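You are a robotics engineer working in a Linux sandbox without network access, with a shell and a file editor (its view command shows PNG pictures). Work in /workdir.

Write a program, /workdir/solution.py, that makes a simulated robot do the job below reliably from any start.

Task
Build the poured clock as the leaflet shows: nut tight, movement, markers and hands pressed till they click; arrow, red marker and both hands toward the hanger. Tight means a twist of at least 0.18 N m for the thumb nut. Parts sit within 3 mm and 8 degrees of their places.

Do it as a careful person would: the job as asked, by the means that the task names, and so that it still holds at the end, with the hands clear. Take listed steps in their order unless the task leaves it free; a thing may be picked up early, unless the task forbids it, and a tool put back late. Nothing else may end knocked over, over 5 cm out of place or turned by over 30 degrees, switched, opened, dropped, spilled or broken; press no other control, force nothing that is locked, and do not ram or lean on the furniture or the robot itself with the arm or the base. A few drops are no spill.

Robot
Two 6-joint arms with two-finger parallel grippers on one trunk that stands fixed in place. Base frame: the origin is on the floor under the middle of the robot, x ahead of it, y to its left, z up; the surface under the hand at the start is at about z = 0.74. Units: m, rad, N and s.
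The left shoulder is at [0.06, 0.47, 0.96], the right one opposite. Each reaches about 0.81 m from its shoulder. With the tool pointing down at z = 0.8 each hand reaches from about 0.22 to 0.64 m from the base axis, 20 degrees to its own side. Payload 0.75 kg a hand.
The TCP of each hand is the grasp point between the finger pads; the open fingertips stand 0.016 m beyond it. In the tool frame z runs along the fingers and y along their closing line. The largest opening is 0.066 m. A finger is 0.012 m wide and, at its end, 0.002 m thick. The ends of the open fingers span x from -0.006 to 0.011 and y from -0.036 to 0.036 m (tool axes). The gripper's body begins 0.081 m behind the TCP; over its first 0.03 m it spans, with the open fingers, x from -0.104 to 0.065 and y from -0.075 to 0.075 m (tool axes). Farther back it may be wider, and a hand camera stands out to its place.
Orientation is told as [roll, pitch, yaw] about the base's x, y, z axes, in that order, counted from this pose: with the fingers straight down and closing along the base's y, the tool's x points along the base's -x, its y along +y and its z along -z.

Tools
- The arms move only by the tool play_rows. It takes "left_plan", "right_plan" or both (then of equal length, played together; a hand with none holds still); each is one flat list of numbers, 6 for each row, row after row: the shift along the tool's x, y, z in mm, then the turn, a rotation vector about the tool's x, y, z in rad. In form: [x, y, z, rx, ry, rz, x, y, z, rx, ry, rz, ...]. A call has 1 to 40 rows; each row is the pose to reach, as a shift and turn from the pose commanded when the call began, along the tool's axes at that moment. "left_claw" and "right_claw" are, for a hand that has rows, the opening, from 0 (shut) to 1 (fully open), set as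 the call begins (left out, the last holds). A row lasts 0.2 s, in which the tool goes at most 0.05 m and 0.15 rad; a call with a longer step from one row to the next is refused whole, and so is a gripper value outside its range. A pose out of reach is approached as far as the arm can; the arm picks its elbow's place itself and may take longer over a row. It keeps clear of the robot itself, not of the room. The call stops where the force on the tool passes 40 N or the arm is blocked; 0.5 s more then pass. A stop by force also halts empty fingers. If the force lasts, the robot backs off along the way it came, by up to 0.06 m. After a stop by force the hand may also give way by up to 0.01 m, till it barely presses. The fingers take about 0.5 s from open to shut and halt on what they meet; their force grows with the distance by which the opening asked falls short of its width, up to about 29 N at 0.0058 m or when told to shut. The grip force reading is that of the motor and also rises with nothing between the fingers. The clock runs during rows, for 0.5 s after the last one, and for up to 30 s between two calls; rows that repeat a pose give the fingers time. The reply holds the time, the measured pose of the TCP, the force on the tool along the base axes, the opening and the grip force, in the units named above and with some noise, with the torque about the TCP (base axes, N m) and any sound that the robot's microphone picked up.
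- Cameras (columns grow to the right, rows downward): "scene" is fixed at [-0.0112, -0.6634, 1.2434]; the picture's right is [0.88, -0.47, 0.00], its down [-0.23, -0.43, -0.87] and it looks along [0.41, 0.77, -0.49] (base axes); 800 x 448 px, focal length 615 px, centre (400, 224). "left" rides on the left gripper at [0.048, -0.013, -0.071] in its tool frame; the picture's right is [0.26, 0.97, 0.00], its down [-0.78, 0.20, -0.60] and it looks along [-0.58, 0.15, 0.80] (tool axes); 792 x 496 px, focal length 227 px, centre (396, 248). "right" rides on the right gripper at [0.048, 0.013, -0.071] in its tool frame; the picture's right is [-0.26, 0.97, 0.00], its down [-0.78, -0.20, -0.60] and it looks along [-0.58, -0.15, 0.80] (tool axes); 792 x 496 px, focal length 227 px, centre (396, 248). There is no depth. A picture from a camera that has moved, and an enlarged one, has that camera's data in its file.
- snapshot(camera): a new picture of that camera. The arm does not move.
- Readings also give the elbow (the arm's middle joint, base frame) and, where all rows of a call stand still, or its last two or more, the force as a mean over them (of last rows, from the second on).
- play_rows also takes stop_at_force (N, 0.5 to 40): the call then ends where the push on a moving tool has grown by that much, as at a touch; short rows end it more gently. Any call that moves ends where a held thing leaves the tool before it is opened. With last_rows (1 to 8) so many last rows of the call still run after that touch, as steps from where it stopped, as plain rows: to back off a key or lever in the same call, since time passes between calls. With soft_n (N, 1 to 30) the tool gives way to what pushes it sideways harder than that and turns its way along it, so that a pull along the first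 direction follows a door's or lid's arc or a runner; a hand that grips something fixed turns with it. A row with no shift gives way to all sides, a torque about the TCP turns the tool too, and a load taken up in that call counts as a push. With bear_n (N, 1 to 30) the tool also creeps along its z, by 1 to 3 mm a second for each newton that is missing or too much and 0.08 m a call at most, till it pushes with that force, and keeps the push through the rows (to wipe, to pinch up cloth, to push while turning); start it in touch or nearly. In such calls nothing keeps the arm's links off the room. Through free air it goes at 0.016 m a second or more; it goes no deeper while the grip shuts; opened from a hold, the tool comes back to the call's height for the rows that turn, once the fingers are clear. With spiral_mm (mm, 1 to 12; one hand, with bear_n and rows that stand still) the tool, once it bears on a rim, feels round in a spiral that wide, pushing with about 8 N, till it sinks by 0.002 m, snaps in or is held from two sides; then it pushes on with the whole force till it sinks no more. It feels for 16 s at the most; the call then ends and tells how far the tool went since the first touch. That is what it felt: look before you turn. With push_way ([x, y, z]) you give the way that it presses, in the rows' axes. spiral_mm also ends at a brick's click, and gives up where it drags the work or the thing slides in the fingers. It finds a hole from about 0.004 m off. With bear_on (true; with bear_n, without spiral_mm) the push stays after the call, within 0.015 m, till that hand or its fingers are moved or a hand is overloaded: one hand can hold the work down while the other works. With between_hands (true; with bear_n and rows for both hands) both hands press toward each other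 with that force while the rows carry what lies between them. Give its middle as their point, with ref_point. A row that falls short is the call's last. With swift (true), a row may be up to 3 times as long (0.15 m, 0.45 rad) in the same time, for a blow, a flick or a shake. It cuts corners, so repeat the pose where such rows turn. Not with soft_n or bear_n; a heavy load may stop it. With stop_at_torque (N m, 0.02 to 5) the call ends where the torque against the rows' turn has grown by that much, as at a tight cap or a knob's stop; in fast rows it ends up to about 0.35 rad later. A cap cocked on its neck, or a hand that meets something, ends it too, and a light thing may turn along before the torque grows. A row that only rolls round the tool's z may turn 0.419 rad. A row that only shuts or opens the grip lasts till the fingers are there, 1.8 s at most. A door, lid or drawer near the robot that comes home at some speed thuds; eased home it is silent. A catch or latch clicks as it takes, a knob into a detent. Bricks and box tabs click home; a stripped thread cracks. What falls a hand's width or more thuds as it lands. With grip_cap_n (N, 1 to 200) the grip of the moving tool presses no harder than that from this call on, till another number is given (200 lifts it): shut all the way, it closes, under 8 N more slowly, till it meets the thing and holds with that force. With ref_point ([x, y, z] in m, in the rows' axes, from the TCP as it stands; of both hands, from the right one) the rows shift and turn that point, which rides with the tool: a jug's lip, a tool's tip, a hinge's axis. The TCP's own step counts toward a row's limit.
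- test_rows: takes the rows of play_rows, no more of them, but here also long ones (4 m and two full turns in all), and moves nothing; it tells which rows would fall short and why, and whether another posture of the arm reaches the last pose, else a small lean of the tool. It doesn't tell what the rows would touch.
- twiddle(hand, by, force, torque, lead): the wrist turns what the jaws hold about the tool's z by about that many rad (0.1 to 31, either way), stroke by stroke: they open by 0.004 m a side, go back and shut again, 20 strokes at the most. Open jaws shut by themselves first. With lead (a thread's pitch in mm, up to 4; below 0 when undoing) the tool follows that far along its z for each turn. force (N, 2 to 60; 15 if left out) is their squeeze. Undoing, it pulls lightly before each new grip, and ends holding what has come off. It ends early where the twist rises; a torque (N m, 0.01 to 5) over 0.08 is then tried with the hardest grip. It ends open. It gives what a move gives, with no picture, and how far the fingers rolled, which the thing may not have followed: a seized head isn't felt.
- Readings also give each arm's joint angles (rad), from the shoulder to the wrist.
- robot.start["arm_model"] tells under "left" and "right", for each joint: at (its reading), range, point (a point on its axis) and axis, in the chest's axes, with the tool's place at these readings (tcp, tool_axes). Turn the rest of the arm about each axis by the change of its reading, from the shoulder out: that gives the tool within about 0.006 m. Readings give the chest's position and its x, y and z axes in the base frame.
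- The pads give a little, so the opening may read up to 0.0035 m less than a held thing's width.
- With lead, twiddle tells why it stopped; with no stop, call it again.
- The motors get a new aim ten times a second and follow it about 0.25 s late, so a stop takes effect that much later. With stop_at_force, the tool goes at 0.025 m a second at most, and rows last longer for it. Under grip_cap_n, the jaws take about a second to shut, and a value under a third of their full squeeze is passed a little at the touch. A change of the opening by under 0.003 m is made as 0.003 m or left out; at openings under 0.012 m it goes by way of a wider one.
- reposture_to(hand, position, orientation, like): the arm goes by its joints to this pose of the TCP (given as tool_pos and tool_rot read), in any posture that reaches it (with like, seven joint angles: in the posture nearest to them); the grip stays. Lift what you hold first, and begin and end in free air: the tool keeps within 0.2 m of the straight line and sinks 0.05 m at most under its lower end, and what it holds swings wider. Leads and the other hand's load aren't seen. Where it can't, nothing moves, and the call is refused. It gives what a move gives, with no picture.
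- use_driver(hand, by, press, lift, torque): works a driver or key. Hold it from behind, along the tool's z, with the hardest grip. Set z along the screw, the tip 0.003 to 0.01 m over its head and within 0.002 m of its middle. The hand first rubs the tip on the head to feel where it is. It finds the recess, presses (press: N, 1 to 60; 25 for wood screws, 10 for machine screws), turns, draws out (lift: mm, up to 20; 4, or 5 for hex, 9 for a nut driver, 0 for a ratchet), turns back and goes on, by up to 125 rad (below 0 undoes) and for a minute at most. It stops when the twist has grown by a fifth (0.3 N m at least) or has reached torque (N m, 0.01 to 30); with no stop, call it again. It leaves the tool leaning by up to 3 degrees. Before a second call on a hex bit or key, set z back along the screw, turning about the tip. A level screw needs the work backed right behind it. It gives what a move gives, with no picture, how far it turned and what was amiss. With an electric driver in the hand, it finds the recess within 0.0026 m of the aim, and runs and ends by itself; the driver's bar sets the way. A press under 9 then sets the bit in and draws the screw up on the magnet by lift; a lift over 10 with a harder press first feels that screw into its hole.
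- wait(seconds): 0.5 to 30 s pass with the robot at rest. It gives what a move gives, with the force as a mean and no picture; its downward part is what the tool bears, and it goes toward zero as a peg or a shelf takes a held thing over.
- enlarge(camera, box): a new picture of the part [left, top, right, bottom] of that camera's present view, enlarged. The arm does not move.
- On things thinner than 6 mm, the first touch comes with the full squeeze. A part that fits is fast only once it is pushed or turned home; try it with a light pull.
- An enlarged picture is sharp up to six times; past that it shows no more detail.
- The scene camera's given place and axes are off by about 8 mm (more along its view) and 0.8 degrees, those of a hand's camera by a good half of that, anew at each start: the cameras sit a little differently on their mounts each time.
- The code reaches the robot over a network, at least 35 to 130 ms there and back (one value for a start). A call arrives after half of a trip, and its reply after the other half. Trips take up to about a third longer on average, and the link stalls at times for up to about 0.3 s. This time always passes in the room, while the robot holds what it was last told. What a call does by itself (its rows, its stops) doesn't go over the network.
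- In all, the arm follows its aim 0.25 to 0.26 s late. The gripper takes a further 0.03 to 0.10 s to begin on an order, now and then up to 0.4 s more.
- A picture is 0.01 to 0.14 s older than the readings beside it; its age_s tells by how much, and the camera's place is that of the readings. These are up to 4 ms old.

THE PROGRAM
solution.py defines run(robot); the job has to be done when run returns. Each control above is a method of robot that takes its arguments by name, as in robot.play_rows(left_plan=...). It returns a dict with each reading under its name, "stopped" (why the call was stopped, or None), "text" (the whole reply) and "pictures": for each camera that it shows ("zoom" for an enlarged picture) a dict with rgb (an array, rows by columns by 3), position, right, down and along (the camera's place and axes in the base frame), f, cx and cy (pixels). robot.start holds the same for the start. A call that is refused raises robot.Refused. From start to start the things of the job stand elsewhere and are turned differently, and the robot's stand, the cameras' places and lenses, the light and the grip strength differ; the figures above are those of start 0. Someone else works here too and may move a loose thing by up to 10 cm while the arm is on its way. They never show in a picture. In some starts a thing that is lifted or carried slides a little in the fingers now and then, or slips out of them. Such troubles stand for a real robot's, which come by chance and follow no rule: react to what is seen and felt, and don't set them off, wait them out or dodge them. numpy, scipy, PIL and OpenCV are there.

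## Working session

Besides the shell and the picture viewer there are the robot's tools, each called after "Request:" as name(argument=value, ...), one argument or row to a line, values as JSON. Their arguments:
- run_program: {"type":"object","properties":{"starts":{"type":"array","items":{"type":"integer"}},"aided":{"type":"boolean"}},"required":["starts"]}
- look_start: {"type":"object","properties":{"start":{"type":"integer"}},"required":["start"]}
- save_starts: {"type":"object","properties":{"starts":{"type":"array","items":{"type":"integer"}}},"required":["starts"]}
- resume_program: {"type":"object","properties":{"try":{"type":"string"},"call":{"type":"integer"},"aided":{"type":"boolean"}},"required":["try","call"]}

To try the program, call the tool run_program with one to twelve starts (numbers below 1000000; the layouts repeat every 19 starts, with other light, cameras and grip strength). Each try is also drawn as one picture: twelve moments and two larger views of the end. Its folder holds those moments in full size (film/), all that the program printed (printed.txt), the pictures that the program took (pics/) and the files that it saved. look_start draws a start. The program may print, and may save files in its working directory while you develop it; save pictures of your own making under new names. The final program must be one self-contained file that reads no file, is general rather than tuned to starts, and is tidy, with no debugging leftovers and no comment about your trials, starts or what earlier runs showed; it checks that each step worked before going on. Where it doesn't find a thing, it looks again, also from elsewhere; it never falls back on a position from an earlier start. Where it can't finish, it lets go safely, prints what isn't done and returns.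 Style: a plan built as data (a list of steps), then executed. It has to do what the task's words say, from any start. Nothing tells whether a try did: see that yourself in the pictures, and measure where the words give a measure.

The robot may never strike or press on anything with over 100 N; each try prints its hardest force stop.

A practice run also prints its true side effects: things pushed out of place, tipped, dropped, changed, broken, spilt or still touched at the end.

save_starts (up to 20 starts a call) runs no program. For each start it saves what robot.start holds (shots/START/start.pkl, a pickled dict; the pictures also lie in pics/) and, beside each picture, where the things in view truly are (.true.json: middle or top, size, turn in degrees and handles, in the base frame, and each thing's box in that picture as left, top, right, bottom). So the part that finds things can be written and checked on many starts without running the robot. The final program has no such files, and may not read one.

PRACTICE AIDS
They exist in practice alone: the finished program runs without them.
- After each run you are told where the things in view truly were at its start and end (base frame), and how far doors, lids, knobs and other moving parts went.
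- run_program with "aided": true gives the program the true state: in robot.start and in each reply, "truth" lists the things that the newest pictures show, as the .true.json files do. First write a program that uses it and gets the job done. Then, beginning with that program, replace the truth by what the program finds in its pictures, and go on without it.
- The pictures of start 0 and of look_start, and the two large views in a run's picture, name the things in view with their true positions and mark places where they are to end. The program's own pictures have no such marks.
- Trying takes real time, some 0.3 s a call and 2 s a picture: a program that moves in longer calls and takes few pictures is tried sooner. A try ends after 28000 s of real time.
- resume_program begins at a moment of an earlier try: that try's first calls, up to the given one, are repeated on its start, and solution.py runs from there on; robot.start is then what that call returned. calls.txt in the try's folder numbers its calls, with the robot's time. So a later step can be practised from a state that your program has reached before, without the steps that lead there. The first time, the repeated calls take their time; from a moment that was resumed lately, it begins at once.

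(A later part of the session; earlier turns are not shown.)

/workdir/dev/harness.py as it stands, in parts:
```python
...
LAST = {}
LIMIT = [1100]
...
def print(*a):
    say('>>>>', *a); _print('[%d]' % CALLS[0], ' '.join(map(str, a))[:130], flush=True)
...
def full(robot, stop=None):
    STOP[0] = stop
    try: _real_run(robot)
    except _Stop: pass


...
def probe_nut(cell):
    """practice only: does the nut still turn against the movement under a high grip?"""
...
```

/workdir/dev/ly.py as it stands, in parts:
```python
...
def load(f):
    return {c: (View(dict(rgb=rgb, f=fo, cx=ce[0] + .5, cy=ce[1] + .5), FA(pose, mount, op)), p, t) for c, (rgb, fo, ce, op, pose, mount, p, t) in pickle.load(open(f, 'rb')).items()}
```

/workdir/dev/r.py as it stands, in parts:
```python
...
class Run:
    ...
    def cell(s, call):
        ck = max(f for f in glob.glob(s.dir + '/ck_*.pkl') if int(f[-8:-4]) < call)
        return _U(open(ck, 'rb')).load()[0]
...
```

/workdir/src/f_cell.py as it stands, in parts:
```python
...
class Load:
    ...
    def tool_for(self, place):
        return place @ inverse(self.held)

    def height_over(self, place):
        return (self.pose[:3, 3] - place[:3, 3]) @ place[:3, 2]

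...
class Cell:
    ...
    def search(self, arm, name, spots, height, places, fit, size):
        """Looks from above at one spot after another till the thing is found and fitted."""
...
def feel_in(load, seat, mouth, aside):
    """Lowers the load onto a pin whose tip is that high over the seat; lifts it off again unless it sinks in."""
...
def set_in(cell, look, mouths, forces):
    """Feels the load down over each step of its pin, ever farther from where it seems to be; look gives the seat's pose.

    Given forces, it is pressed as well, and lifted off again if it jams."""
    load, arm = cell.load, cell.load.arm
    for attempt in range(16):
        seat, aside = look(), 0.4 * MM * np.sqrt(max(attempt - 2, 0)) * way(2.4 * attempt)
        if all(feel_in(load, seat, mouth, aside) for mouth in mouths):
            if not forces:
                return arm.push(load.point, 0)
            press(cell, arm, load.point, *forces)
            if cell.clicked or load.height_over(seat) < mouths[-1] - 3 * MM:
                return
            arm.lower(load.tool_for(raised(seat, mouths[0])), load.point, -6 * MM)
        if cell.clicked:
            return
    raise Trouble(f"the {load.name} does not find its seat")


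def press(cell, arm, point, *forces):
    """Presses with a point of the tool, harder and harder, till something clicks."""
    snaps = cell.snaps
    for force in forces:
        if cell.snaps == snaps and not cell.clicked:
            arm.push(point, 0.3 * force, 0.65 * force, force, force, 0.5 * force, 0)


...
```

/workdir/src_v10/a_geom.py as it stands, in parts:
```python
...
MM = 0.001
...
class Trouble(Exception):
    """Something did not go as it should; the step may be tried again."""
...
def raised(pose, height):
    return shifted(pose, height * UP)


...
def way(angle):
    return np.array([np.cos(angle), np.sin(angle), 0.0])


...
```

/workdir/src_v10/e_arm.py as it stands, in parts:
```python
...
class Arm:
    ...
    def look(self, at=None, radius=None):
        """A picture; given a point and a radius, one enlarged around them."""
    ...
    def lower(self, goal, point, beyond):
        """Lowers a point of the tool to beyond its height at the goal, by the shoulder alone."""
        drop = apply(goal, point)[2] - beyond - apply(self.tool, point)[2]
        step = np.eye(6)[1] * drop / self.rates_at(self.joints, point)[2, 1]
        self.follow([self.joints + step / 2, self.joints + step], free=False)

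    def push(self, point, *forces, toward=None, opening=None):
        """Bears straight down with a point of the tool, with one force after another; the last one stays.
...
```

View /workdir/pics/m165.png

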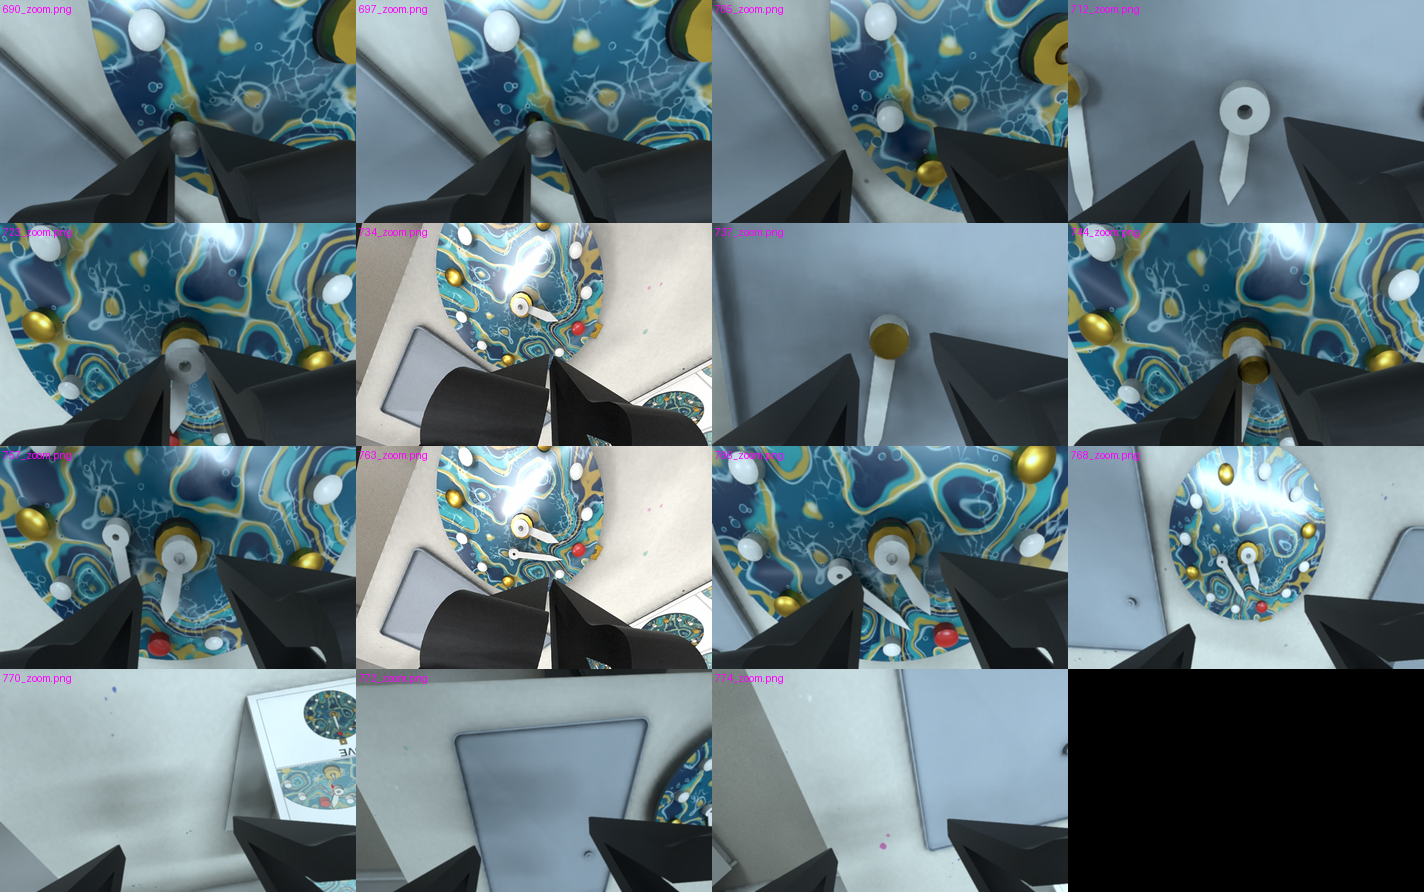

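```bash
cd /workdir && cat dev/harness.py | head -120; sed -n 1,332p src/e_arm.py | grep -n "def \|^class" ; python3 - <<'E'
import glob,json,re,os
for r in ('066','071','078','059','060','054','047'):
    for d in sorted(glob.glob(f'runs/{r}_start*')):
        L=[l.split() for l in open(d+'/calls.txt') if l[0].isdigit()]
        # count calls between the last pictures
        idx=[i for i,l in enumerate(L) if l[-1] in('enlarge','snapshot')]
        tail=idx[-9:]
        print(d[5:],[b-a for a,b in zip(tail,tail[1:])], len(L)-idx[-1])
E
```

```text
# ======================= development harness =======================
import pickle, time, os, traceback, types, glob
np.set_printoptions(precision=4, suppress=True, linewidth=170)
CALLS = [0]
LOG = []
LAST = {}
LIMIT = [1100]
_link = Cell.link
def _dev_link(self, name, **a):
    r = _link(self, name, **a); CALLS[0] += 1
    if 'left_force' in r or 'right_force' in r: LAST['reply'] = r
    if 'clock' in r: LAST['clock'] = r['clock']
    if 'truth' in r and r['truth']: LAST['truth'] = r['truth']
    LAST['cell'] = self
    if LAST.get('clock', 0) > LIMIT[0]: print('TIME LIMIT'); raise _Stop
    if r.get('heard') or r.get('stopped'): say('   !!', name, r.get('heard'), r.get('stopped'))
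    if 'out of reach' in r['text']: say('   !!', [l for l in r['text'].split('\n') if 'out of reach' in l])
    LOG.append((CALLS[0], name, a, {k: v for k, v in r.items() if k != 'pictures'}))
    return r
Cell.link = _dev_link
_print = print
_LOGF = [None]
def say(*a):
    if _LOGF[0] is None: _LOGF[0] = open('log.txt', 'w')
    _print('[%d %.0fs]' % (CALLS[0], LAST.get('clock', 0)), *a, flush=True, file=_LOGF[0])
def print(*a):
    say('>>>>', *a); _print('[%d]' % CALLS[0], ' '.join(map(str, a))[:130], flush=True)
def mm(v): return np.round(np.asarray(v) / MM, 1)
def pg(a, b):
    d = gap(a, b); return '%s mm %s deg' % (mm(d[:3]), np.round(d[3:] / DEG, 1))
def pp(p): return '%s h%.1f t%.1f' % (mm(p[:3, 3]), heading(p) / DEG, tilt(p) / DEG)
def truth(name): return [(t['centre'], t['yaw'], t['tilt'], t['foot_top_z'], t['size']) for t in LAST.get('truth', []) if name in t['name']]
class _P(pickle.Pickler):
    def persistent_id(s, o):
        if o is s.robot: return 'robot'
        if isinstance(o, types.MethodType): return 'link'
        if isinstance(o, cv2.SIFT): return 'sift'
        if isinstance(o, type) and globals().get(o.__name__) is o and o.__module__ == Cell.__module__: return 'g:' + o.__name__
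        if isinstance(o, Kind): return 'k:' + o.name
class _U(pickle.Unpickler):
    def persistent_load(s, i):
        if i == 'robot': return s.robot
        if i == 'link': return None
        if i == 'sift': return cv2.SIFT_create(1500)
        if i[:2] == 'k:': return next(k for k in KINDS if k.name == i[2:])
        return globals()[i[2:]]
def checkpoint(cell, name):
    with open('ck_%04d.pkl' % CALLS[0], 'wb') as f:
        p = _P(f); p.robot = cell.robot; p.dump((cell, CALLS[0], name))
def restore(robot, run, call, now=None):
    with open(glob.glob('/workdir/runs/%s*/ck_%04d.pkl' % (run, call))[0], 'rb') as f:
        u = _U(f); u.robot = robot; cell, CALLS[0], name = u.load()
    for arm in cell.arms:
        arm.link = cell.link
        if arm.side + '_tool_pos' in robot.start: arm.take_reading(robot.start)
    if now: CALLS[0] = now
    if now:
        for arm in cell.arms: arm.command = None
    LAST['name'] = name; cell.setbacks = 0
    if not hasattr(cell, 'edges'): cell.edges = np.zeros((0, 3))
    if not hasattr(cell, 'work'): cell.work = None if cell.tray_edge is None else level([WORK, max(cell.tray_edge + 0.105, -0.02), TABLE], 25 * DEG)
    return cell
def brief(r, side='left'):
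    keep = [l for l in r['text'].split('\n') if not l.startswith(('left_', 'right_', 'chest', 'clock', 'left joints', 'right joints', 'truth'))]
    return 'F%s T%s w%.1f g%.0f %s' % (r[side + '_force'], r[side + '_ft_torque'], r[side + '_width'] / MM, r[side + '_gripper_force'], ' | '.join(keep)[:400])
def overlay(view, items, name=None):
    im = view.rgb.copy()
    for shape, local in items:
        P, N, _ = marks_of(view, shape, local, ())
        for u in view.pixels(apply(local, P)): cv2.circle(im, (int(u[0] * 8), int(u[1] * 8)), 7, (255, 0, 255), -1, cv2.LINE_AA, 3)
    cv2.imwrite('ov_%04d%s.jpg' % (CALLS[0], name or ''), im[..., ::-1])
_real_run = run
def run(robot):
    t = time.time()
    try: experiment(robot)
    except Exception: say(traceback.format_exc()); _print(traceback.format_exc()[-400:])
    pickle.dump(LOG, open('log.pkl', 'wb')); pickle.dump(FOLLOW, open('follow.pkl', 'wb')); print('end; sim %.0f real %.0f s' % (LAST.get('clock', 0), time.time() - t))
FOLLOW = []
_follow = Arm.follow
def _dev_follow(self, path, opening=None, free=True, pause=0):
    if self.command is None: self.anchor()
    q0, w0 = self.joints.copy(), self.wander.copy()
    r = _follow(self, path, opening, free, pause)
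    if self.command is None: return r
    c = self.chain.solve(self.command, self.joints)[0]
    FOLLOW.append(dict(call=CALLS[0], side=self.side, free=free, q0=q0, path=np.array(path), q=self.joints.copy(), c=c, sag=self.sag(self.joints), lever=self.rates_at(self.joints, [0, 0, -0.2])[2], w0=w0, pause=pause))
    return r
Arm.follow = _dev_follow

def after(owner, name):
    def deco(f):
        orig = globals()[name] if owner is None else getattr(owner, name)
        def g(*a, **k):
            r = orig(*a, **k); f(r, *a, **k); return r
        if owner is None: globals()[name] = g
        else: setattr(owner, name, g)
    return deco
def near_truth(pose, key=''):
    T = [t for t in LAST.get('truth', []) if key in t['name']]
    if not T: return ''
    t = min(T, key=lambda t: length(np.array(t['centre'][:2]) - pose[:2, 3]))
    return '| true %s %s h%.0f t%.0f z%s' % (t['name'], t['centre'][:2], wrap((t['yaw'] + 90) * DEG) / DEG, t['tilt'], t['foot_top_z'])
def F(arm):
    r = LAST['reply']; return 'F%s w%.1f' % (r[arm.side + '_force'], arm.opening / MM)
def rel(what, arm):
    load = LAST['cell'].load; seat = LAST.get('seat')
    if load and seat is not None: say('      %-8s' % what, mm(load.pose[:3, 3] - seat[:3, 3]), 'tilt %.1f h%.1f' % (tilt(load.pose) / DEG, wrap(heading(load.pose) - heading(seat)) / DEG), F(arm))
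_feel = feel_in
def feel_in(load, seat, *a):
    LAST['seat'] = seat; r = _feel(load, seat, *a); say('    PECK', load.name, r); return r
after(Arm, 'line_up')(lambda r, arm, *a: rel('lined', arm))
after(Arm, 'lower')(lambda r, arm, g, p, b: rel('lower %.0f' % (b / MM), arm))
after(Arm, 'push')(lambda r, arm, p, *f, **k: rel('push %.0f' % max(f), arm))
_refit = Load.refit
def _dev_refit(self, view):
    before = self.held
    try: s = _refit(self, view)
    except Trouble: overlay(view, [(self.shape, inverse(self.arm.mount) @ self.held)], 'bad'); raise
    say('    refit', pg(before, self.held), 'q%.2f n%d' % (s.quality, s.count)); overlay(view, [(self.shape, s.local)]); return s
9:def near_trunk(tool):
15:class Chain:
18:    def __init__(self, model, chest):
26:    def forward(self, joints):
37:    def solve(self, goal, joints):
51:def read_pose(reply, side):
56:def picture_pose(picture):
61:class Arm:
69:    def __init__(self, robot, side, link):
85:    def take_reading(self, reply):
92:    def tool_at(self, joints):
97:    def tool(self):
100:    def joints_for(self, tool, near):
105:    def posture(self, tool):
119:    def learn(self, sighting, height, name):
153:    def look(self, at=None, radius=None):
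167:    def rates_at(self, joints, point):
172:    def sag(self, joints):
176:    def band(self, joints):
180:    def anchor(self):
187:    def play(self, poses, opening=None, **options):
209:    def follow(self, path, opening=None, free=True, pause=0):
237:    def path_through(self, goals, pace):
257:    def move(self, *goals, pace=0.04, **options):
262:    def miss(self, goal, point):
265:    def correction(self, goal, point):
276:    def settle(self, goal, point, aside, height):
287:    def line_up(self, goal, point, height, aside):
300:    def lower(self, goal, point, beyond):
306:    def push(self, point, *forces, toward=None, opening=None):
319:    def roll(self, angle, pace=0.41, **options):
329:    def grip(self, opening, **options):
066_start111 [9, 7, 6, 11, 3, 5, 9, 13] 2
066_start112 [6, 10, 7, 7, 17, 3, 5, 12] 2
066_start113 [14, 7, 7, 20, 3, 7, 10, 9] 2
066_start114 [6, 16, 7, 6, 15, 3, 6, 9] 2
066_start115 [5, 9, 7, 5, 15, 3, 5, 10] 2
066_start116 [11, 14, 7, 7, 22, 3, 8, 11] 2
066_start117 [5, 9, 7, 7, 15, 3, 5, 9] 2
066_start118 [6, 8, 15, 11, 3, 6, 6, 13] 2
066_start119 [7, 8, 7, 6, 16, 3, 8, 10] 2
066_start120 [6, 15, 7, 5, 18, 3, 6, 11] 2
066_start121 [5, 10, 7, 6, 15, 3, 5, 12] 2
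066_start123 [6, 15, 7, 6, 16, 3, 6, 9] 2
071_start124 [8, 7, 6, 13, 3, 5, 8, 15] 2
071_start125 [3, 8, 2, 3, 2, 3, 3, 3] 7
071_start126 [5, 11, 7, 7, 11, 3, 6, 12] 2
071_start127 [5, 9, 7, 5, 15, 3, 5, 11] 2
071_start128 [6, 8, 12, 3, 6, 9, 5, 10] 2
071_start129 [10, 7, 6, 13, 3, 6, 7, 10] 2
071_start130 [9, 7, 6, 13, 3, 7, 11, 10] 2
071_start134 [9, 7, 6, 15, 3, 7, 8, 10] 2
071_start139 [12, 7, 6, 18, 4, 5, 6, 17] 3
071_start141 [8, 2, 7, 14, 3, 12, 10, 7] 2
071_start143 [6, 8, 7, 6, 17, 3, 9, 12] 2
071_start160 [10, 15, 7, 3, 10, 7, 13, 8] 2
078_start161 [6, 9, 7, 8, 11, 3, 9, 11] 2
078_start162 [7, 6, 12, 3, 5, 7, 7, 10] 2
078_start163 [7, 8, 7, 5, 11, 3, 5, 10] 2
078_start164 [7, 7, 6, 6, 13, 3, 6, 10] 2
078_start165 [2, 2, 2, 2, 2, 2, 2, 2] 2
078_start166 [8, 11, 7, 7, 20, 3, 7, 12] 2
078_start167 [8, 7, 13, 3, 7, 6, 8, 9] 2
078_start168 [6, 9, 7, 6, 14, 3, 6, 9] 2
078_start169 [5, 10, 7, 6, 11, 3, 5, 13] 2
078_start170 [9, 8, 7, 9, 19, 3, 6, 9] 2
078_start171 [11, 7, 6, 14, 3, 8, 8, 9] 2
078_start172 [4, 11, 7, 8, 11, 3, 5, 11] 2
059_start103 [9, 8, 17, 8, 3, 12, 6, 11] 2
059_start88 [11, 8, 6, 6, 11, 3, 7, 9] 2
059_start89 [7, 7, 7, 6, 8, 3, 7, 12] 2
059_start90 [4, 3, 7, 13, 3, 6, 7, 14] 2
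059_start91 [5, 15, 7, 7, 12, 3, 5, 9] 2
059_start92 [6, 9, 7, 7, 8, 3, 6, 10] 2
059_start93 [7, 11, 3, 6, 8, 5, 5, 15] 2
059_start94 [8, 7, 10, 11, 3, 7, 10, 10] 2
059_start95 [7, 9, 3, 7, 9, 5, 8, 8] 2
059_start96 [7, 7, 7, 7, 10, 3, 6, 9] 2
059_start97 [5, 9, 7, 5, 9, 3, 6, 12] 2
059_start98 [6, 8, 7, 6, 11, 3, 7, 8] 2
060_start100 [9, 7, 7, 10, 14, 3, 7, 10] 2
060_start101 [10, 7, 5, 14, 3, 6, 8, 9] 2
060_start102 [5, 11, 7, 7, 11, 3, 6, 13] 2
060_start104 [6, 8, 7, 7, 13, 3, 6, 10] 2
060_start105 [3, 3, 2, 2, 3, 3, 2, 2] 2
060_start106 [5, 11, 7, 6, 10, 3, 5, 10] 2
060_start107 [7, 11, 8, 6, 14, 3, 7, 10] 2
060_start108 [6, 8, 7, 7, 14, 3, 6, 11] 2
060_start109 [6, 8, 7, 8, 16, 3, 5, 12] 2
060_start110 [8, 7, 7, 18, 3, 6, 6, 11] 2
060_start122 [2, 2, 2, 2, 2, 2, 2, 2] 2
060_start99 [9, 8, 7, 7, 19, 3, 6, 8] 2
054_start76 [12, 7, 5, 8, 3, 5, 5, 9] 2
054_start77 [6, 11, 7, 5, 9, 3, 10, 13] 2
054_start78 [10, 14, 10, 9, 10, 14, 10, 10] 10
054_start79 [2, 2, 2, 2, 2, 2, 2, 2] 2
054_start80 [3, 2, 5, 5, 13, 12, 6, 12] 2
054_start81 [6, 12, 7, 7, 10, 3, 9, 13] 2
054_start82 [3, 2, 2, 6, 8, 3, 6, 8] 2
054_start83 [7, 5, 10, 3, 5, 11, 8, 10] 2
054_start84 [3, 11, 6, 8, 3, 12, 5, 10] 2
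054_start85 [13, 3, 6, 7, 6, 8, 8, 11] 2
054_start86 [4, 7, 7, 6, 8, 4, 6, 12] 2
054_start87 [6, 8, 7, 5, 11, 3, 6, 10] 2
047_start64 [6, 8, 8, 6, 10, 3, 7, 15] 2
047_start65 [12, 5, 8, 2, 3, 3, 8, 9] 2
047_start66 [5, 8, 7, 5, 12, 3, 7, 9] 2
047_start67 [6, 9, 3, 2, 2, 5, 7, 12] 3
047_start68 [9, 12, 7, 8, 9, 3, 6, 14] 2
047_start69 [10, 2, 2, 2, 2, 4, 2, 5] 6
047_start70 [2, 3, 2, 7, 13, 3, 9, 10] 2
047_start71 [7, 10, 7, 6, 11, 3, 6, 10] 2
047_start72 [4, 2, 3, 3, 4, 2, 3, 2] 4
047_start73 [5, 12, 8, 11, 8, 3, 6, 10] 2
047_start74 [10, 12, 7, 8, 10, 3, 5, 11] 2
047_start75 [5, 8, 7, 5, 10, 3, 6, 12] 2
```

View /workdir/runs/078_start165/pics/744_zoom.png

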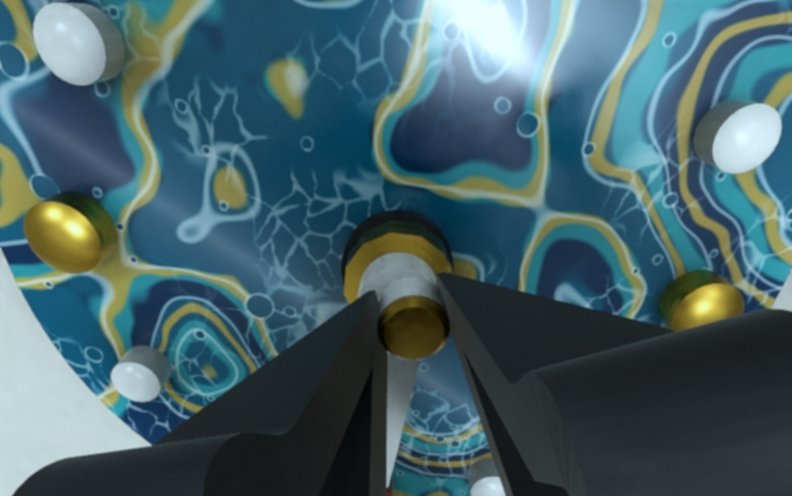

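```bash
cd /workdir && sed -n 120,200p dev/harness.py; sed -n 262,332p src/e_arm.py; python3 - <<'E'
import glob,re,collections
n=collections.Counter()
for f in sorted(glob.glob('runs/0[4-7]*/log.txt')):
    L=open(f).read().split('\n')
    for i,l in enumerate(L):
        m=re.search(r'PECK (minute|hour) hand True',l)
        if m and not re.search('PECK',' '.join(L[i+1:i+5])) :
            seg=[x for x in L[i+1:i+7]]
            pushes=[]
            snap=False
            for x in seg:
                if 'snap' in x or 'click' in x: snap=True
                if 'push' in x: pushes.append(x)
                elif '!!' not in x: break
            if not pushes: continue
            n[(m.group(1),len(pushes),snap)]+=1
            if not snap: print(f,m.group(1)); print('\n'.join('    '+x[:130] for x in L[i-3:i+9]))
print(n)
E
```

```text
    say('    refit', pg(before, self.held), 'q%.2f n%d' % (s.quality, s.count)); overlay(view, [(self.shape, s.local)]); return s
Load.refit = _dev_refit
_find = Pattern.find
def _dev_find(self, view, guess, *a):
    s = _find(self, view, guess, *a); say('    dial', s and '%s | %s n%d' % (pp(s.pose), pg(guess, s.pose), s.count)); return s
Pattern.find = _dev_find
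after(None, 'approach')(lambda r, arm, guess, *a: say('   located', pp(r), 'moved', mm(r[:3, 3] - guess[:3, 3]), near_truth(r)))
_take = take
def take(arm, grasp, *a, **k):
    try: _take(arm, grasp, *a, **k)
    finally: say('   take', pg(grasp, arm.tool), F(arm))
after(None, 'plan_hold')(lambda h, *a: say('   hold', h.arm.side, 'pitch %.0f first %.0f last %.0f cost %.1f' % (h.pitch / DEG, h.first / DEG, h.last / DEG, h.cost)))
after(None, 'survey')(lambda r, cell, spot, *a: say('   survey', spot, ' '.join('%s(%d,%d,%d%s)' % (k.name[:2], *mm(p[:3, 3]), ' t%d' % (tilt(p) / DEG) if tilt(p) else '') for k, p in cell.parts)))
after(None, 'look_at_nut')(lambda r, cell, *a: say('   nut', mm(r - cell.dial[:3, 3]), 'twist', cell.left.twist))
def _nip_log(r, arm, f, top):
    out, now = [], dict(LAST['reply'])
    for n, what, a, rep in reversed(LOG):
        if what != 'play_rows' or a.get('left_plan') != [0, 0, 0, 0, 0, 0.1]: break
        arm.take_reading(rep); out.insert(0, '%.1f/%.1f/%.2f' % ((apply(arm.tool, TIPS)[2] - top) / MM + 4, arm.opening / MM, arm.twist))
    arm.take_reading(now); say('   nip', r, 'friction %.2f' % f, ' '.join(out))
after(None, 'nip_up')(_nip_log)
after(None, 'tray_edge')(lambda r, cell: say('   edge', r))
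after(None, 'dial_lies_right')(lambda r, cell: say('   checked dial', r, pg(raised(cell.case, FACE), cell.dial), truth('dial'), truth('case')))
after(None, 'find_mount')(lambda r, v, n: say('   mount', pg(n, r[0]), 'q%.2f' % r[1]))
after(None, 'calibrate')(lambda r, cell, arm, *a: say('   errors', arm.side, np.round(arm.errors[:9] * 1e3, 1)))
after(None, 'fit_case')(lambda s, v, p: say('   fit_case', s and '%s q%.2f n%d' % (pp(s.pose), s.quality, s.count), s and near_truth(s.pose, 'case')))
after(None, 'fit_movement')(lambda s, v, p: say('   fit_movement', s and '%s q%.2f n%d' % (pp(s.pose), s.quality, s.count), s and near_truth(s.pose, 'movem')))
after(None, 'fit_dial')(lambda s, v, p: say('   fit_dial', s and '%s q%.2f n%d' % (pp(s.pose), s.quality, s.count), s and near_truth(s.pose, 'dial')))
after(Cell, 'recover')(lambda r, cell: say('   recovered'))
_carry = carry_out
STOP = [None]
class _Stop(Exception): pass
def carry_out(cell, name, *a):
    names = [s[0] for s in PLAN]
    if name in names:
        k = names.index(name)
        if CALLS[0]: checkpoint(cell, k)
        if STOP[0] is not None and k >= STOP[0]: raise _Stop
        say('==== STEP', k, name); LAST['seat'] = None
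    return _carry(cell, name, *a)
def go_on(cell, first, stop=None):
    STOP[0] = stop
    try:
        for step in PLAN[first:]:
            if not carry_out(cell, *step): say('FAILED'); break
        for arm in cell.arms: cell.park(arm)
    except _Stop: pass
def resume(robot, run, call, stop=None):
    cell = restore(robot, run, call); go_on(cell, LAST['name'], stop)
def full(robot, stop=None):
    STOP[0] = stop
    try: _real_run(robot)
    except _Stop: pass


def dump(tag, view, **k):
    d = dict(jpg=cv2.imencode('.jpg', view.rgb, [cv2.IMWRITE_JPEG_QUALITY, 96])[1], focal=view.focal, centre=view.centre, opening=view.opening, mount=view.arm.mount, tool=view.tool, **k)
    pickle.dump(d, open('dump_%s_%04d.pkl' % (tag, CALLS[0]), 'wb'))
_spot = spot_part
def spot_part(cell, view, kind, place, lifts=(0,)):
    r = _spot(cell, view, kind, place, lifts); seat = cell.dial @ frame(place=place)
    q = max(fit_placed(view, shaded(kind.shape), raised(seat, l * MM), [0.8, 0.8, 3, 1, 1, 4], 2 * MM).quality for l in lifts)
    say('   spot', kind.name, None if r is None else pg(seat, r), 'q%.2f' % q, near_truth(seat, kind.name.split()[-1]))
    if kind is not NUT or r is None: dump('spot', view, dial=cell.dial, kind=kind.name, place=place)
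    return r
_refit2 = Load.refit
def _dump_refit(self, view):
    if self.name != 'movement': dump('refit', view, held=self.held, taken=self.taken, kind=self.name, dial=LAST['cell'].dial)
    return _refit2(self, view)
Load.refit = _dump_refit
_press_on = press_on
def press_on(cell, arm, top, opening, *forces):
    say('    PRESS ON', arm.side, 'pitch %.0f' % (np.arccos(-arm.tool[2, 2]) / DEG), mm(top)); LAST['top'] = top
    _press_on(cell, arm, top, opening, *forces); LAST['top'] = None
def _rel2(what, arm, point):
    if LAST.get('top') is not None: say('      %-8s' % what, mm(apply(arm.tool, point) - LAST['top']), F(arm))
after(Arm, 'lower')(lambda r, arm, g, p, b: _rel2('lower', arm, p))
after(Arm, 'push')(lambda r, arm, p, *f, **k: _rel2('push %.0f' % max(f), arm, p))
after(Cell, 'choose')(lambda r, cell, name, *a: say('   chose', name, r))
after(None, 'carry_dial')(lambda r, cell, *a, **k: say('      dial to seat', pg(raised(cell.case, FACE), cell.dial)))

    def miss(self, goal, point):
        return gap(self.tool @ frame(place=point), goal @ frame(place=point))

    def correction(self, goal, point):
        """The joint step that brings a point of the tool to its place at the goal.

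        Where they can, the shoulder and the wrist do it alone: the other joints then rest mid-band and hold still."""
        rates, miss, step = self.rates_at(self.joints, point), self.miss(goal, point), np.zeros(6)
        step[FINE] = np.linalg.solve(rates[np.ix_([0, 1, 2, 5], FINE)], miss[[0, 1, 2, 5]])
        step[5] *= abs(step[5]) > 0.004
        if length((miss - rates @ step)[3:]) > 2 * DEG:
            return self.joints_for(goal, self.joints)[0] - self.joints
        return step

    def settle(self, goal, point, aside, height):
        """Corrects the pose till a point of the tool is that near to its place at the goal."""
        for _ in range(5):
            miss = self.miss(goal, point)
            if length(miss[:2]) < aside and abs(miss[2]) < height and length(miss[3:]) < 2.5 * DEG:
                return
            before = self.tool
            self.follow([self.joints + self.correction(goal, point)])
            if -miss[2] > height + 2 * MM and gap(self.tool, before)[2] < 0.5 * MM:
                raise Trouble("the fingers meet something on their way down")

    def line_up(self, goal, point, height, aside):
        """Hovers about that high, where lowering the shoulder alone brings a point of the tool to its place at the goal."""
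        for attempt in range(9):
            miss, arc = self.miss(goal, point), self.rates_at(self.joints, point)[:3, 1]
            clear = 0.6 * height < -miss[2] < height + 5 * MM
            true = length(miss[:3] - arc * miss[2] / arc[2]) < aside * (1 + attempt / 12)
            if clear and true and abs(miss[5]) < 0.7 * DEG and length(miss[3:]) < 2.5 * DEG:
                return
            step = self.correction(goal, point)
            step[1] += height / arc[2]
            step[1] *= not (clear and abs(step[1]) < 0.007)
            self.follow([self.joints + step])

    def lower(self, goal, point, beyond):
        """Lowers a point of the tool to beyond its height at the goal, by the shoulder alone."""
        drop = apply(goal, point)[2] - beyond - apply(self.tool, point)[2]
        step = np.eye(6)[1] * drop / self.rates_at(self.joints, point)[2, 1]
        self.follow([self.joints + step / 2, self.joints + step], free=False)

    def push(self, point, *forces, toward=None, opening=None):
        """Bears straight down with a point of the tool, with one force after another; the last one stays.

        Given a pose toward which to slide, the wrist urges the point that way."""
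        if self.command is None:
            self.anchor()
        rates, rest = self.rates_at(self.joints, point), self.joints + self.sag(self.joints) + self.wander
        if toward is not None:
            rest[3:5] += 1.5 * np.linalg.solve(rates[:2, 3:5], self.miss(toward, point)[:2])
        bends = np.outer(forces, -rates[2] / self.STIFFNESS)
        bends[:, 1] += self.band(self.joints)[1] * np.tanh(bends[:, 1] / 0.004)
        self.play([self.chain.forward(rest + bend)[0] for bend in bends], opening)

    def roll(self, angle, pace=0.41, **options):
        """Turns the last joint alone, clockwise as the camera sees it; tells whether it was stopped."""
        if self.command is None:
            self.anchor()
        count = int(abs(angle) / pace) + 1
        rows = [v for k in range(count) for v in (0.0, 0.0, 0.0, 0.0, 0.0, float(angle * (k + 1) / count))]
        stopped = bool(self.link("play_rows", **{self.side + "_plan": rows}, **options)["stopped"])
        self.command = None if stopped else self.command @ frame(turn_z(angle))
        return stopped

    def grip(self, opening, **options):
        if self.command is None:
            self.anchor()
        self.play([self.command], opening, **options)
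runs/045_start52/log.txt hour
    [594 825s]       lined    [ 0.6  0.5 12.1] tilt 0.3 h0.2 F[1.9, 3.2, -2.3] w16.0
    [595 826s]       lower 4  [0.2 0.6 7.2] tilt 0.4 h0.1 F[-2.1, -3.2, 2.1] w16.0
    [596 827s]       push 8   [-0.3 -1.2  1.8] tilt 0.9 h0.4 F[-1.9, -2.5, 8.2] w16.0
    [596 827s]     PECK hour hand True
    [597 828s]       push 0   [ 0.3 -0.2  1.4] tilt 1.1 h0.5 F[-2.7, -6.6, -1.3] w66.0
    [598 828s]     dial [329.9  82.4 772.2] h26.2 t0.1 | [-0.3 -1.3  0.1] mm [-0.1 -0.   0. ] deg n235
    [598 828s]    AIM hour hand amiss -28.1 clear 3.9 hub [-0.3 -0.1 16.6] held [ 0.6  1.1 15.6]
    [601 833s]       push 0   [1.  2.8 4.3] tilt 0.9 h-27.8 F[-2.5, -3.8, -0.5] w66.0
    [602 833s]     dial [330.8  82.6 772. ] h26.1 t0.0 | [ 0.8  0.3 -0.2] mm [ 0.1  0.  -0. ] deg n255
    [602 833s]    AIM hour hand amiss -1.1 clear 3.7 hub [-0.6  0.1 16.6] held [ 0.4  3.8 18.7]
    [604 837s]       push 20  [1.3 2.6 4.3] tilt 0.9 h-28.0 F[4.6, 10.8, -1.9] w15.6
    [605 839s]    !! play_rows snap None
runs/045_start52/log.txt minute
    [642 886s]       lined    [ 1.   1.  12.1] tilt 1.0 h-0.4 F[3.1, 7.2, -1.0] w12.9
    [643 887s]       lower 4  [1.  0.2 6.4] tilt 0.9 h-0.4 F[-4.5, -11.8, 3.3] w12.9
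    [644 888s]       push 8   [-1.9 -2.3  1.8] tilt 1.6 h-0.6 F[-3.1, -6.0, 4.9] w12.9
    [644 888s]     PECK minute hand True
    [645 889s]       push 0   [-2.3 -3.2 -0.6] tilt 1.8 h-0.6 F[5.3, 10.1, -3.7] w66.0
    [646 889s]     dial [328.   78.9 771.9] h20.1 t0.0 | [-0.9 -2.   0. ] mm [-0.1  0.1  0.1] deg n253
    [646 889s]    AIM minute hand amiss 23.0 clear 4.2 hub [-0.3  0.1 25.8] held [-1.3 -1.1 23.3]
    [649 894s]       push 0   [-1.5 -3.3  3.6] tilt 1.9 h22.4 F[-1.3, -4.0, -1.6] w65.6
    [650 894s]     dial [327.7  79.3 772.1] h20.0 t0.0 | [-0.2  0.4  0.2] mm [ 0.  0. -0.] deg n234
    [650 894s]    AIM minute hand amiss -27.0 clear 5.1 hub [ 0.1  0.1 25.6] held [-0.3 -1.6 27.2]
    [653 898s]       push 0   [-0.9  0.1  6.1] tilt 1.3 h-4.8 F[-3.5, -7.8, -2.5] w65.6
    [654 898s]     dial [328.2  79.2 772. ] h20.0 t0.1 | [ 0.5 -0.1 -0.1] mm [ 0.  -0.1 -0. ] deg n258
runs/059_start103/log.txt hour
    [685 781s]     dial [333.4 173.5 773.3] h29.5 t0.3 | [-0.1  0.1 -0. ] mm [-0.   0.  -0.1] deg n203
    [695 790s]       lined    [-0.2 -0.5 10.9] tilt 1.8 h0.0 F[-1.2, 3.5, -0.7] w15.9
    [696 790s]       lower 4  [-0.1  0.6  5.2] tilt 2.4 h0.1 F[-0.1, 4.0, 2.0] w15.9
    [696 790s]     PECK hour hand True
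    [697 792s]       push 20  [-0.4 -0.8  4.2] tilt 2.7 h0.3 F[-1.6, -0.6, -0.8] w15.9
    [698 794s]       push 28  [-0.7 -2.3  5.4] tilt 3.1 h0.6 F[-0.2, -1.3, -1.7] w16.1
    [702 798s]     dial [333.9 171.3 773.4] h30.0 t0.3 | [ 0.4 -2.2  0. ] mm [ 0.  -0.1  0.5] deg n160
    [702 798s]    spot hour hand [-0.7  0.4  2.4] mm [-0.   0.1  1.1] deg q0.94 
    [702 798s]     PRESS ON left pitch 0 [333.2 171.8 799.8]
    [706 803s]       lower    [ 0.  -0.9 -1.8] F[-5.9, 5.0, 5.9] w9.9
    [707 804s]    !! play_rows snap None
    [707 804s]       push 22  [ 0.5 -0.8 -3. ] F[-0.5, -0.4, -1.4] w9.9
runs/059_start95/log.txt minute
    [545 694s]     dial [326.4  19.7 772.3] h21.2 t0.0 | [ 0.1 -0.1  0.2] mm [-0.  -0.  -0.1] deg n202
    [546 696s]       lined    [ 1.   1.7 11.7] tilt 0.8 h-0.1 F[-4.5, -8.5, -0.3] w12.4
    [547 697s]       lower 4  [-0.   0.7  0.5] tilt 0.5 h-0.1 F[-4.2, -5.6, 3.1] w12.4
    [547 697s]     PECK minute hand True
    [548 698s]       push 20  [ 0.2  1.  -0.3] tilt 0.3 h-0.1 F[5.6, 10.4, 0.5] w12.4
    [549 700s]       push 28  [-0.   0.6  0.2] tilt 0.3 h-0.0 F[-1.5, -4.0, 4.1] w12.4
    [553 703s]     dial [326.4  19.9 771.8] h21.4 t0.1 | [-0.1  0.2 -0.5] mm [0.  0.1 0.1] deg n230
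    [553 703s]    spot minute hand [0.1 0.8 1.3] mm [-0.1  0.1 -2.6] deg q0.58 
    [553 703s]     PRESS ON right pitch 4 [326.5  20.7 806.7]
    [556 707s]       lower    [0.3 0.3 0.7] F[-3.5, -8.0, 7.3] w3.0
    [557 708s]    !! play_rows snap None
    [557 708s]       push 22  [-0.2 -0.4 -0.1] F[-2.0, -3.9, -1.5] w3.0
runs/060_start122/log.txt minute
    [584 731s]       lined    [ 1.5 -0.7  9.9] tilt 1.2 h0.0 F[1.9, -2.0, -1.3] w12.5
    [585 732s]       lower 4  [-1.1  0.7  4. ] tilt 0.5 h0.2 F[-4.6, 4.8, 7.0] w12.5
    [586 733s]       push 8   [-1.1  0.6  3.9] tilt 0.7 h0.2 F[-6.4, 6.9, 13.8] w12.5
    [586 733s]     PECK minute hand True
    [587 735s]       push 20  [-1.7  1.2  4.2] tilt 0.8 h0.2 F[-0.7, 3.1, -1.8] w12.5
    [588 736s]       push 28  [-1.8  0.9  4.1] tilt 0.9 h0.3 F[1.3, -1.8, -1.3] w12.5
    [592 740s]     dial [327.2 178.3 773.3] h23.1 t0.2 | [-0.1 -0.2  0.2] mm [ 0.1  0.1 -0.1] deg n179
    [592 740s]    spot minute hand None q0.17 
    [592 740s] >>>> press on the minute hand: the minute hand is not in its place
    [594 742s]    recovered
    [596 744s]     dial [327.8 178.8 772.7] h23.2 t0.2 | [ 0.6  0.5 -0.6] mm [-0.2 -0.2  0. ] deg n313
    [598 746s]     dial [327.5 178.3 772.9] h23.2 t0.3 | [-0.4 -0.5  0.1] mm [-0.1  0.1 -0. ] deg n198
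Counter({('minute', 1, True): 47, ('hour', 1, True): 36, ('hour', 2, True): 11, ('minute', 2, False): 2, ('hour', 1, False): 1, ('minute', 1, False): 1, ('hour', 2, False): 1})
```

```bash
cd /workdir && cat dev/n1.py && grep -n "def fresh_cell" -A25 dev/*.py | head -50; ls dev; python3 - <<'E'
import json
for s in (165,172):
    print(json.load(open(f'runs/078_start{s}/pics/000_left.json')))
E
```

```text
def experiment(robot):
    LIMIT[0] = 900
    full(robot, stop=9); probe_nut(LAST['cell'])
dev/harness.py:270:def fresh_cell(robot, start, dial, heading_deg):
dev/harness.py-271-    old = restore(robot, '060_start109', 206)
dev/harness.py-272-    class First: pass
dev/harness.py-273-    First.start = pickle.load(open('/workdir/shots/%d/start.pkl' % start, 'rb'))
dev/harness.py-274-    cell = Cell(First); find_cameras(cell); cell.robot = robot; LAST['cell'] = cell
dev/harness.py-275-    for arm in cell.arms: arm.take_reading(robot.start)
dev/harness.py-276-    cell.pattern, cell.dial = old.pattern, level([*dial, TABLE + FACE], heading_deg * DEG)
dev/harness.py-277-    cell.work = cell.case = cell.dial
dev/harness.py-278-    for arm in cell.arms:
dev/harness.py-279-        if apply(arm.tool, TIPS)[2] < TRAVEL: arm.move(raised(arm.tool, 0.06), pace=0.02)
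dev/harness.py-280-    calibrate(cell, cell.use(cell.left), TABLE + FACE, [(0.25, 0, 0), (0.2, 0, 0), (0.17, 0, 0.5), (0.17, 1.2, 0), (0.17, -1.2, 0)])
dev/harness.py-281-    return cell
band.py
base.py
dims.py
e1.py
e2.py
e3.py
e4.py
e5.py
e6.py
g1.py
h1.py
h2.py
h3.py
h4.py
harness.py
ly.py
lying.pkl
n1.py
n2.py
nips.py
o.py
off.py
p.py
presses.py
probe117.py
r.py
sum.sh
t.py
t1.py
t2.py
t3.py
t4.py
t5.py
twist_probe.py
unused.py
viz.py
w1.py
w2.py
x.py
x1.py
x10.py
x11.py
x12.py
x13.py
x14.py
x2.py
x3.py
x4.py
x5.py
x6.py
x7.py
x8.py
x9.py
{'position': [0.3054, -0.0066, 1.0223], 'right': [-0.2501, 0.968, 0.0235], 'down': [0.7841, 0.1882, 0.5914], 'along': [0.5681, 0.1662, -0.806], 'f': 226.8, 'cx': 396.0, 'cy': 248.0, 'age_s': 0.028}
{'position': [0.2998, 0.0457, 1.059], 'right': [-0.2493, 0.9682, 0.0191], 'down': [0.7844, 0.1904, 0.5902], 'along': [0.5679, 0.1621, -0.807], 'f': 226.8, 'cx': 396.0, 'cy': 248.0, 'age_s': 0.012}
```

```bash
cd /workdir && python3 - <<'E'
p='src/f_cell.py'
s=open(p).read()
old=s[s.index('    Given forces, it is pressed as well, and lifted off again if it jams."""'):s.index('def press(cell, arm, point')]
new='''    Given forces, it is pressed as well. Without a click it has jammed or sunk beside the pin, and is lifted off again;
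    only when other holds have failed too is it left where it sank, to be pressed from above."""
    load, arm, silent = cell.load, cell.load.arm, 0
    for attempt in range(16):
        seat, aside = look(), 0.4 * MM * np.sqrt(max(attempt - 2, 0)) * way(2.4 * attempt)
        if all(feel_in(load, seat, mouth, aside) for mouth in mouths):
            if not forces:
                return arm.push(load.point, 0)
            press(cell, arm, load.point, *forces)
            silent += load.height_over(seat) < mouths[-1] - 3 * MM
            if cell.clicked or silent and cell.setbacks > 1:
                return
            arm.lower(load.tool_for(raised(seat, mouths[0])), load.point, -6 * MM)
        if cell.clicked:
            return
        if silent > 1:
            break
    raise Trouble(f"the {load.name} does not find its seat")


'''
s=s.replace(old,new)
open(p,'w').write(s)
E
cat > dev/q1.py <<'E'
def experiment(robot):
    LIMIT[0] = 1000
    if robot.start['pictures']['left']['position'][2] > 1.04:
        full(robot, stop=9); probe_nut(LAST['cell'])
    else:
        full(robot)
E
./build.sh dev/q1.py; sed -n '/^def probe_nut/,/^def /p' dev/harness.py
```

```text
2658 solution.py
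def probe_nut(cell):
    """practice only: does the nut still turn against the movement under a high grip?"""
    arm = cell.left
    def rel():
        arm.look(cell.dial[:3, 3], 0.055); n, m = truth('nut'), truth('movement')
        return (n[0][1] - m[0][1]) % 360 if n and m else np.nan, n and n[0][0][2]
    out = ['before %s' % (rel(),)]
    for _ in range(2):
        nut = look_at_nut(cell, arm, 4 * MM)
        goal = shifted(arm.tool, nut + 5 * MM * UP - apply(arm.tool, TIPS))
        arm.move(goal, pace=0.012, opening=0.036); arm.settle(goal, TIPS, 1 * MM, 1 * MM)
        arm.grip(0, grip_cap_n=FULL_GRIP); arm.push(TIPS, 12); out.append('|')
        for _ in range(3):
            arm.roll(0.05); out.append('%.1f/%.1f/%.2f>%.0f' % ((apply(arm.tool, TIPS) - cell.dial[:3, 3])[2] / MM, arm.opening / MM, arm.twist, rel()[0]))
        arm.push(TIPS, 0, opening=0.036); arm.roll(-0.15); arm.move(raised(arm.tool, 0.02), pace=0.02)
    say('PROBE', ' '.join(out))

def fresh_cell(robot, start, dial, heading_deg):
```

Request:
run_program(
  starts=[165,172],
  aided=true,
)

```text
start 165: the program ran to its end; ended at 745 s after 615 calls; force stops 0; side effects: none; picture: runs/079_start165/film.png
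truly, at the start (base frame, m): clock case middle [0.377, -0.021, 0.753], turned -107.0 degrees; poured dial middle [0.467, 0.319, 0.792], turned -84.0 degrees; rubber washer middle [0.436, -0.195, 0.754], turned 92.0 degrees; clock movement middle [0.309, 0.304, 0.771], turned -84.0 degrees; thumb nut middle [0.567, -0.21, 0.744], turned 38.0 degrees; twelve marker middle [0.286, -0.303, 0.75], turned 92.0 degrees; hour marker middle [0.338, -0.353, 0.75], turned 92.0 degrees; hour marker middle [0.281, -0.199, 0.75], turned 92.0 degrees; quarter marker middle [0.333, -0.249, 0.75], turned 92.0 degrees; hour marker middle [0.386, -0.298, 0.75], turned 92.0 degrees; hour marker middle [0.288, -0.355, 0.75], turned 92.0 degrees; quarter marker middle [0.381, -0.195, 0.75], turned 92.0 degrees; hour marker middle [0.283, -0.251, 0.75], turned 92.0 degrees; hour marker middle [0.336, -0.301, 0.75], turned 92.0 degrees; quarter marker middle [0.388, -0.35, 0.75], turned 92.0 degrees; hour marker middle [0.331, -0.197, 0.75], turned 92.0 degrees
truly, at the end (base frame, m): clock case middle [0.351, -0.008, 0.753], turned -62.0 degrees; poured dial middle [0.33, -0.018, 0.769], turned -62.0 degrees; rubber washer middle [0.33, -0.018, 0.774], turned 91.0 degrees; clock movement middle [0.326, -0.021, 0.775], turned -62.0 degrees; thumb nut middle [0.33, -0.019, 0.78], turned 43.0 degrees; twelve marker middle [0.399, 0.018, 0.778], turned 41.0 degrees; hour marker middle [0.396, -0.06, 0.778], turned 91.0 degrees; hour marker middle [0.264, 0.024, 0.778], turned 93.0 degrees; quarter marker middle [0.261, -0.054, 0.778], turned 119.0 degrees; hour marker middle [0.289, -0.084, 0.778], turned 90.0 degrees; hour marker middle [0.327, -0.096, 0.778], turned 92.0 degrees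; quarter marker middle [0.294, 0.051, 0.778], turned 94.0 degrees; hour marker middle [0.252, -0.015, 0.778], turned 94.0 degrees; hour marker middle [0.408, -0.021, 0.778], turned 46.0 degrees; quarter marker middle [0.367, -0.087, 0.778], turned 92.0 degrees; hour marker middle [0.334, 0.06, 0.778], turned 52.0 degrees
[614] The clock is built.
[615] end; sim 745 real 1058 s

start 172: the program ran to its end; ended at 336 s after 274 calls; force stops 0; side effects: none; picture: runs/079_start172/film.png
truly, at the start (base frame, m): clock case middle [0.443, 0.038, 0.753], turned 33.0 degrees; poured dial middle [0.488, 0.299, 0.792], turned -89.0 degrees; rubber washer middle [0.494, -0.189, 0.754], turned 89.0 degrees; clock movement middle [0.33, 0.295, 0.771], turned -89.0 degrees; thumb nut middle [0.727, -0.268, 0.744], turned -110.0 degrees; twelve marker middle [0.337, -0.287, 0.75], turned 89.0 degrees; hour marker middle [0.386, -0.34, 0.75], turned 89.0 degrees; hour marker middle [0.339, -0.183, 0.75], turned 89.0 degrees; quarter marker middle [0.388, -0.236, 0.75], turned 89.0 degrees; hour marker middle [0.437, -0.289, 0.75], turned 89.0 degrees; hour marker middle [0.336, -0.339, 0.75], turned 89.0 degrees; quarter marker middle [0.439, -0.185, 0.75], turned 89.0 degrees; hour marker middle [0.338, -0.235, 0.75], turned 89.0 degrees; hour marker middle [0.387, -0.288, 0.75], turned 89.0 degrees; quarter marker middle [0.436, -0.341, 0.75], turned 89.0 degrees; hour marker middle [0.389, -0.184, 0.75], turned 89.0 degrees
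truly, at the end (base frame, m): clock case middle [0.345, -0.008, 0.753], turned -67.0 degrees; poured dial middle [0.324, -0.017, 0.77], turned -68.0 degrees; rubber washer middle [0.323, -0.018, 0.774], turned 99.0 degrees; clock movement middle [0.319, -0.019, 0.775], turned -67.0 degrees; thumb nut middle [0.324, -0.017, 0.78], turned -117.0 degrees; twelve marker middle [0.337, -0.288, 0.75], turned 89.0 degrees; hour marker middle [0.386, -0.34, 0.75], turned 89.0 degrees; hour marker middle [0.339, -0.184, 0.75], turned 89.0 degrees; quarter marker middle [0.388, -0.236, 0.75], turned 89.0 degrees; hour marker middle [0.437, -0.289, 0.75], turned 89.0 degrees; hour marker middle [0.336, -0.34, 0.75], turned 89.0 degrees; quarter marker middle [0.439, -0.185, 0.75], turned 89.0 degrees; hour marker middle [0.338, -0.236, 0.75], turned 89.0 degrees; hour marker middle [0.387, -0.288, 0.75], turned 89.0 degrees; quarter marker middle [0.436, -0.341, 0.75], turned 89.0 degrees; hour marker middle [0.389, -0.184, 0.75], turned 89.0 degrees
[274] end; sim 336 real 532 s
```

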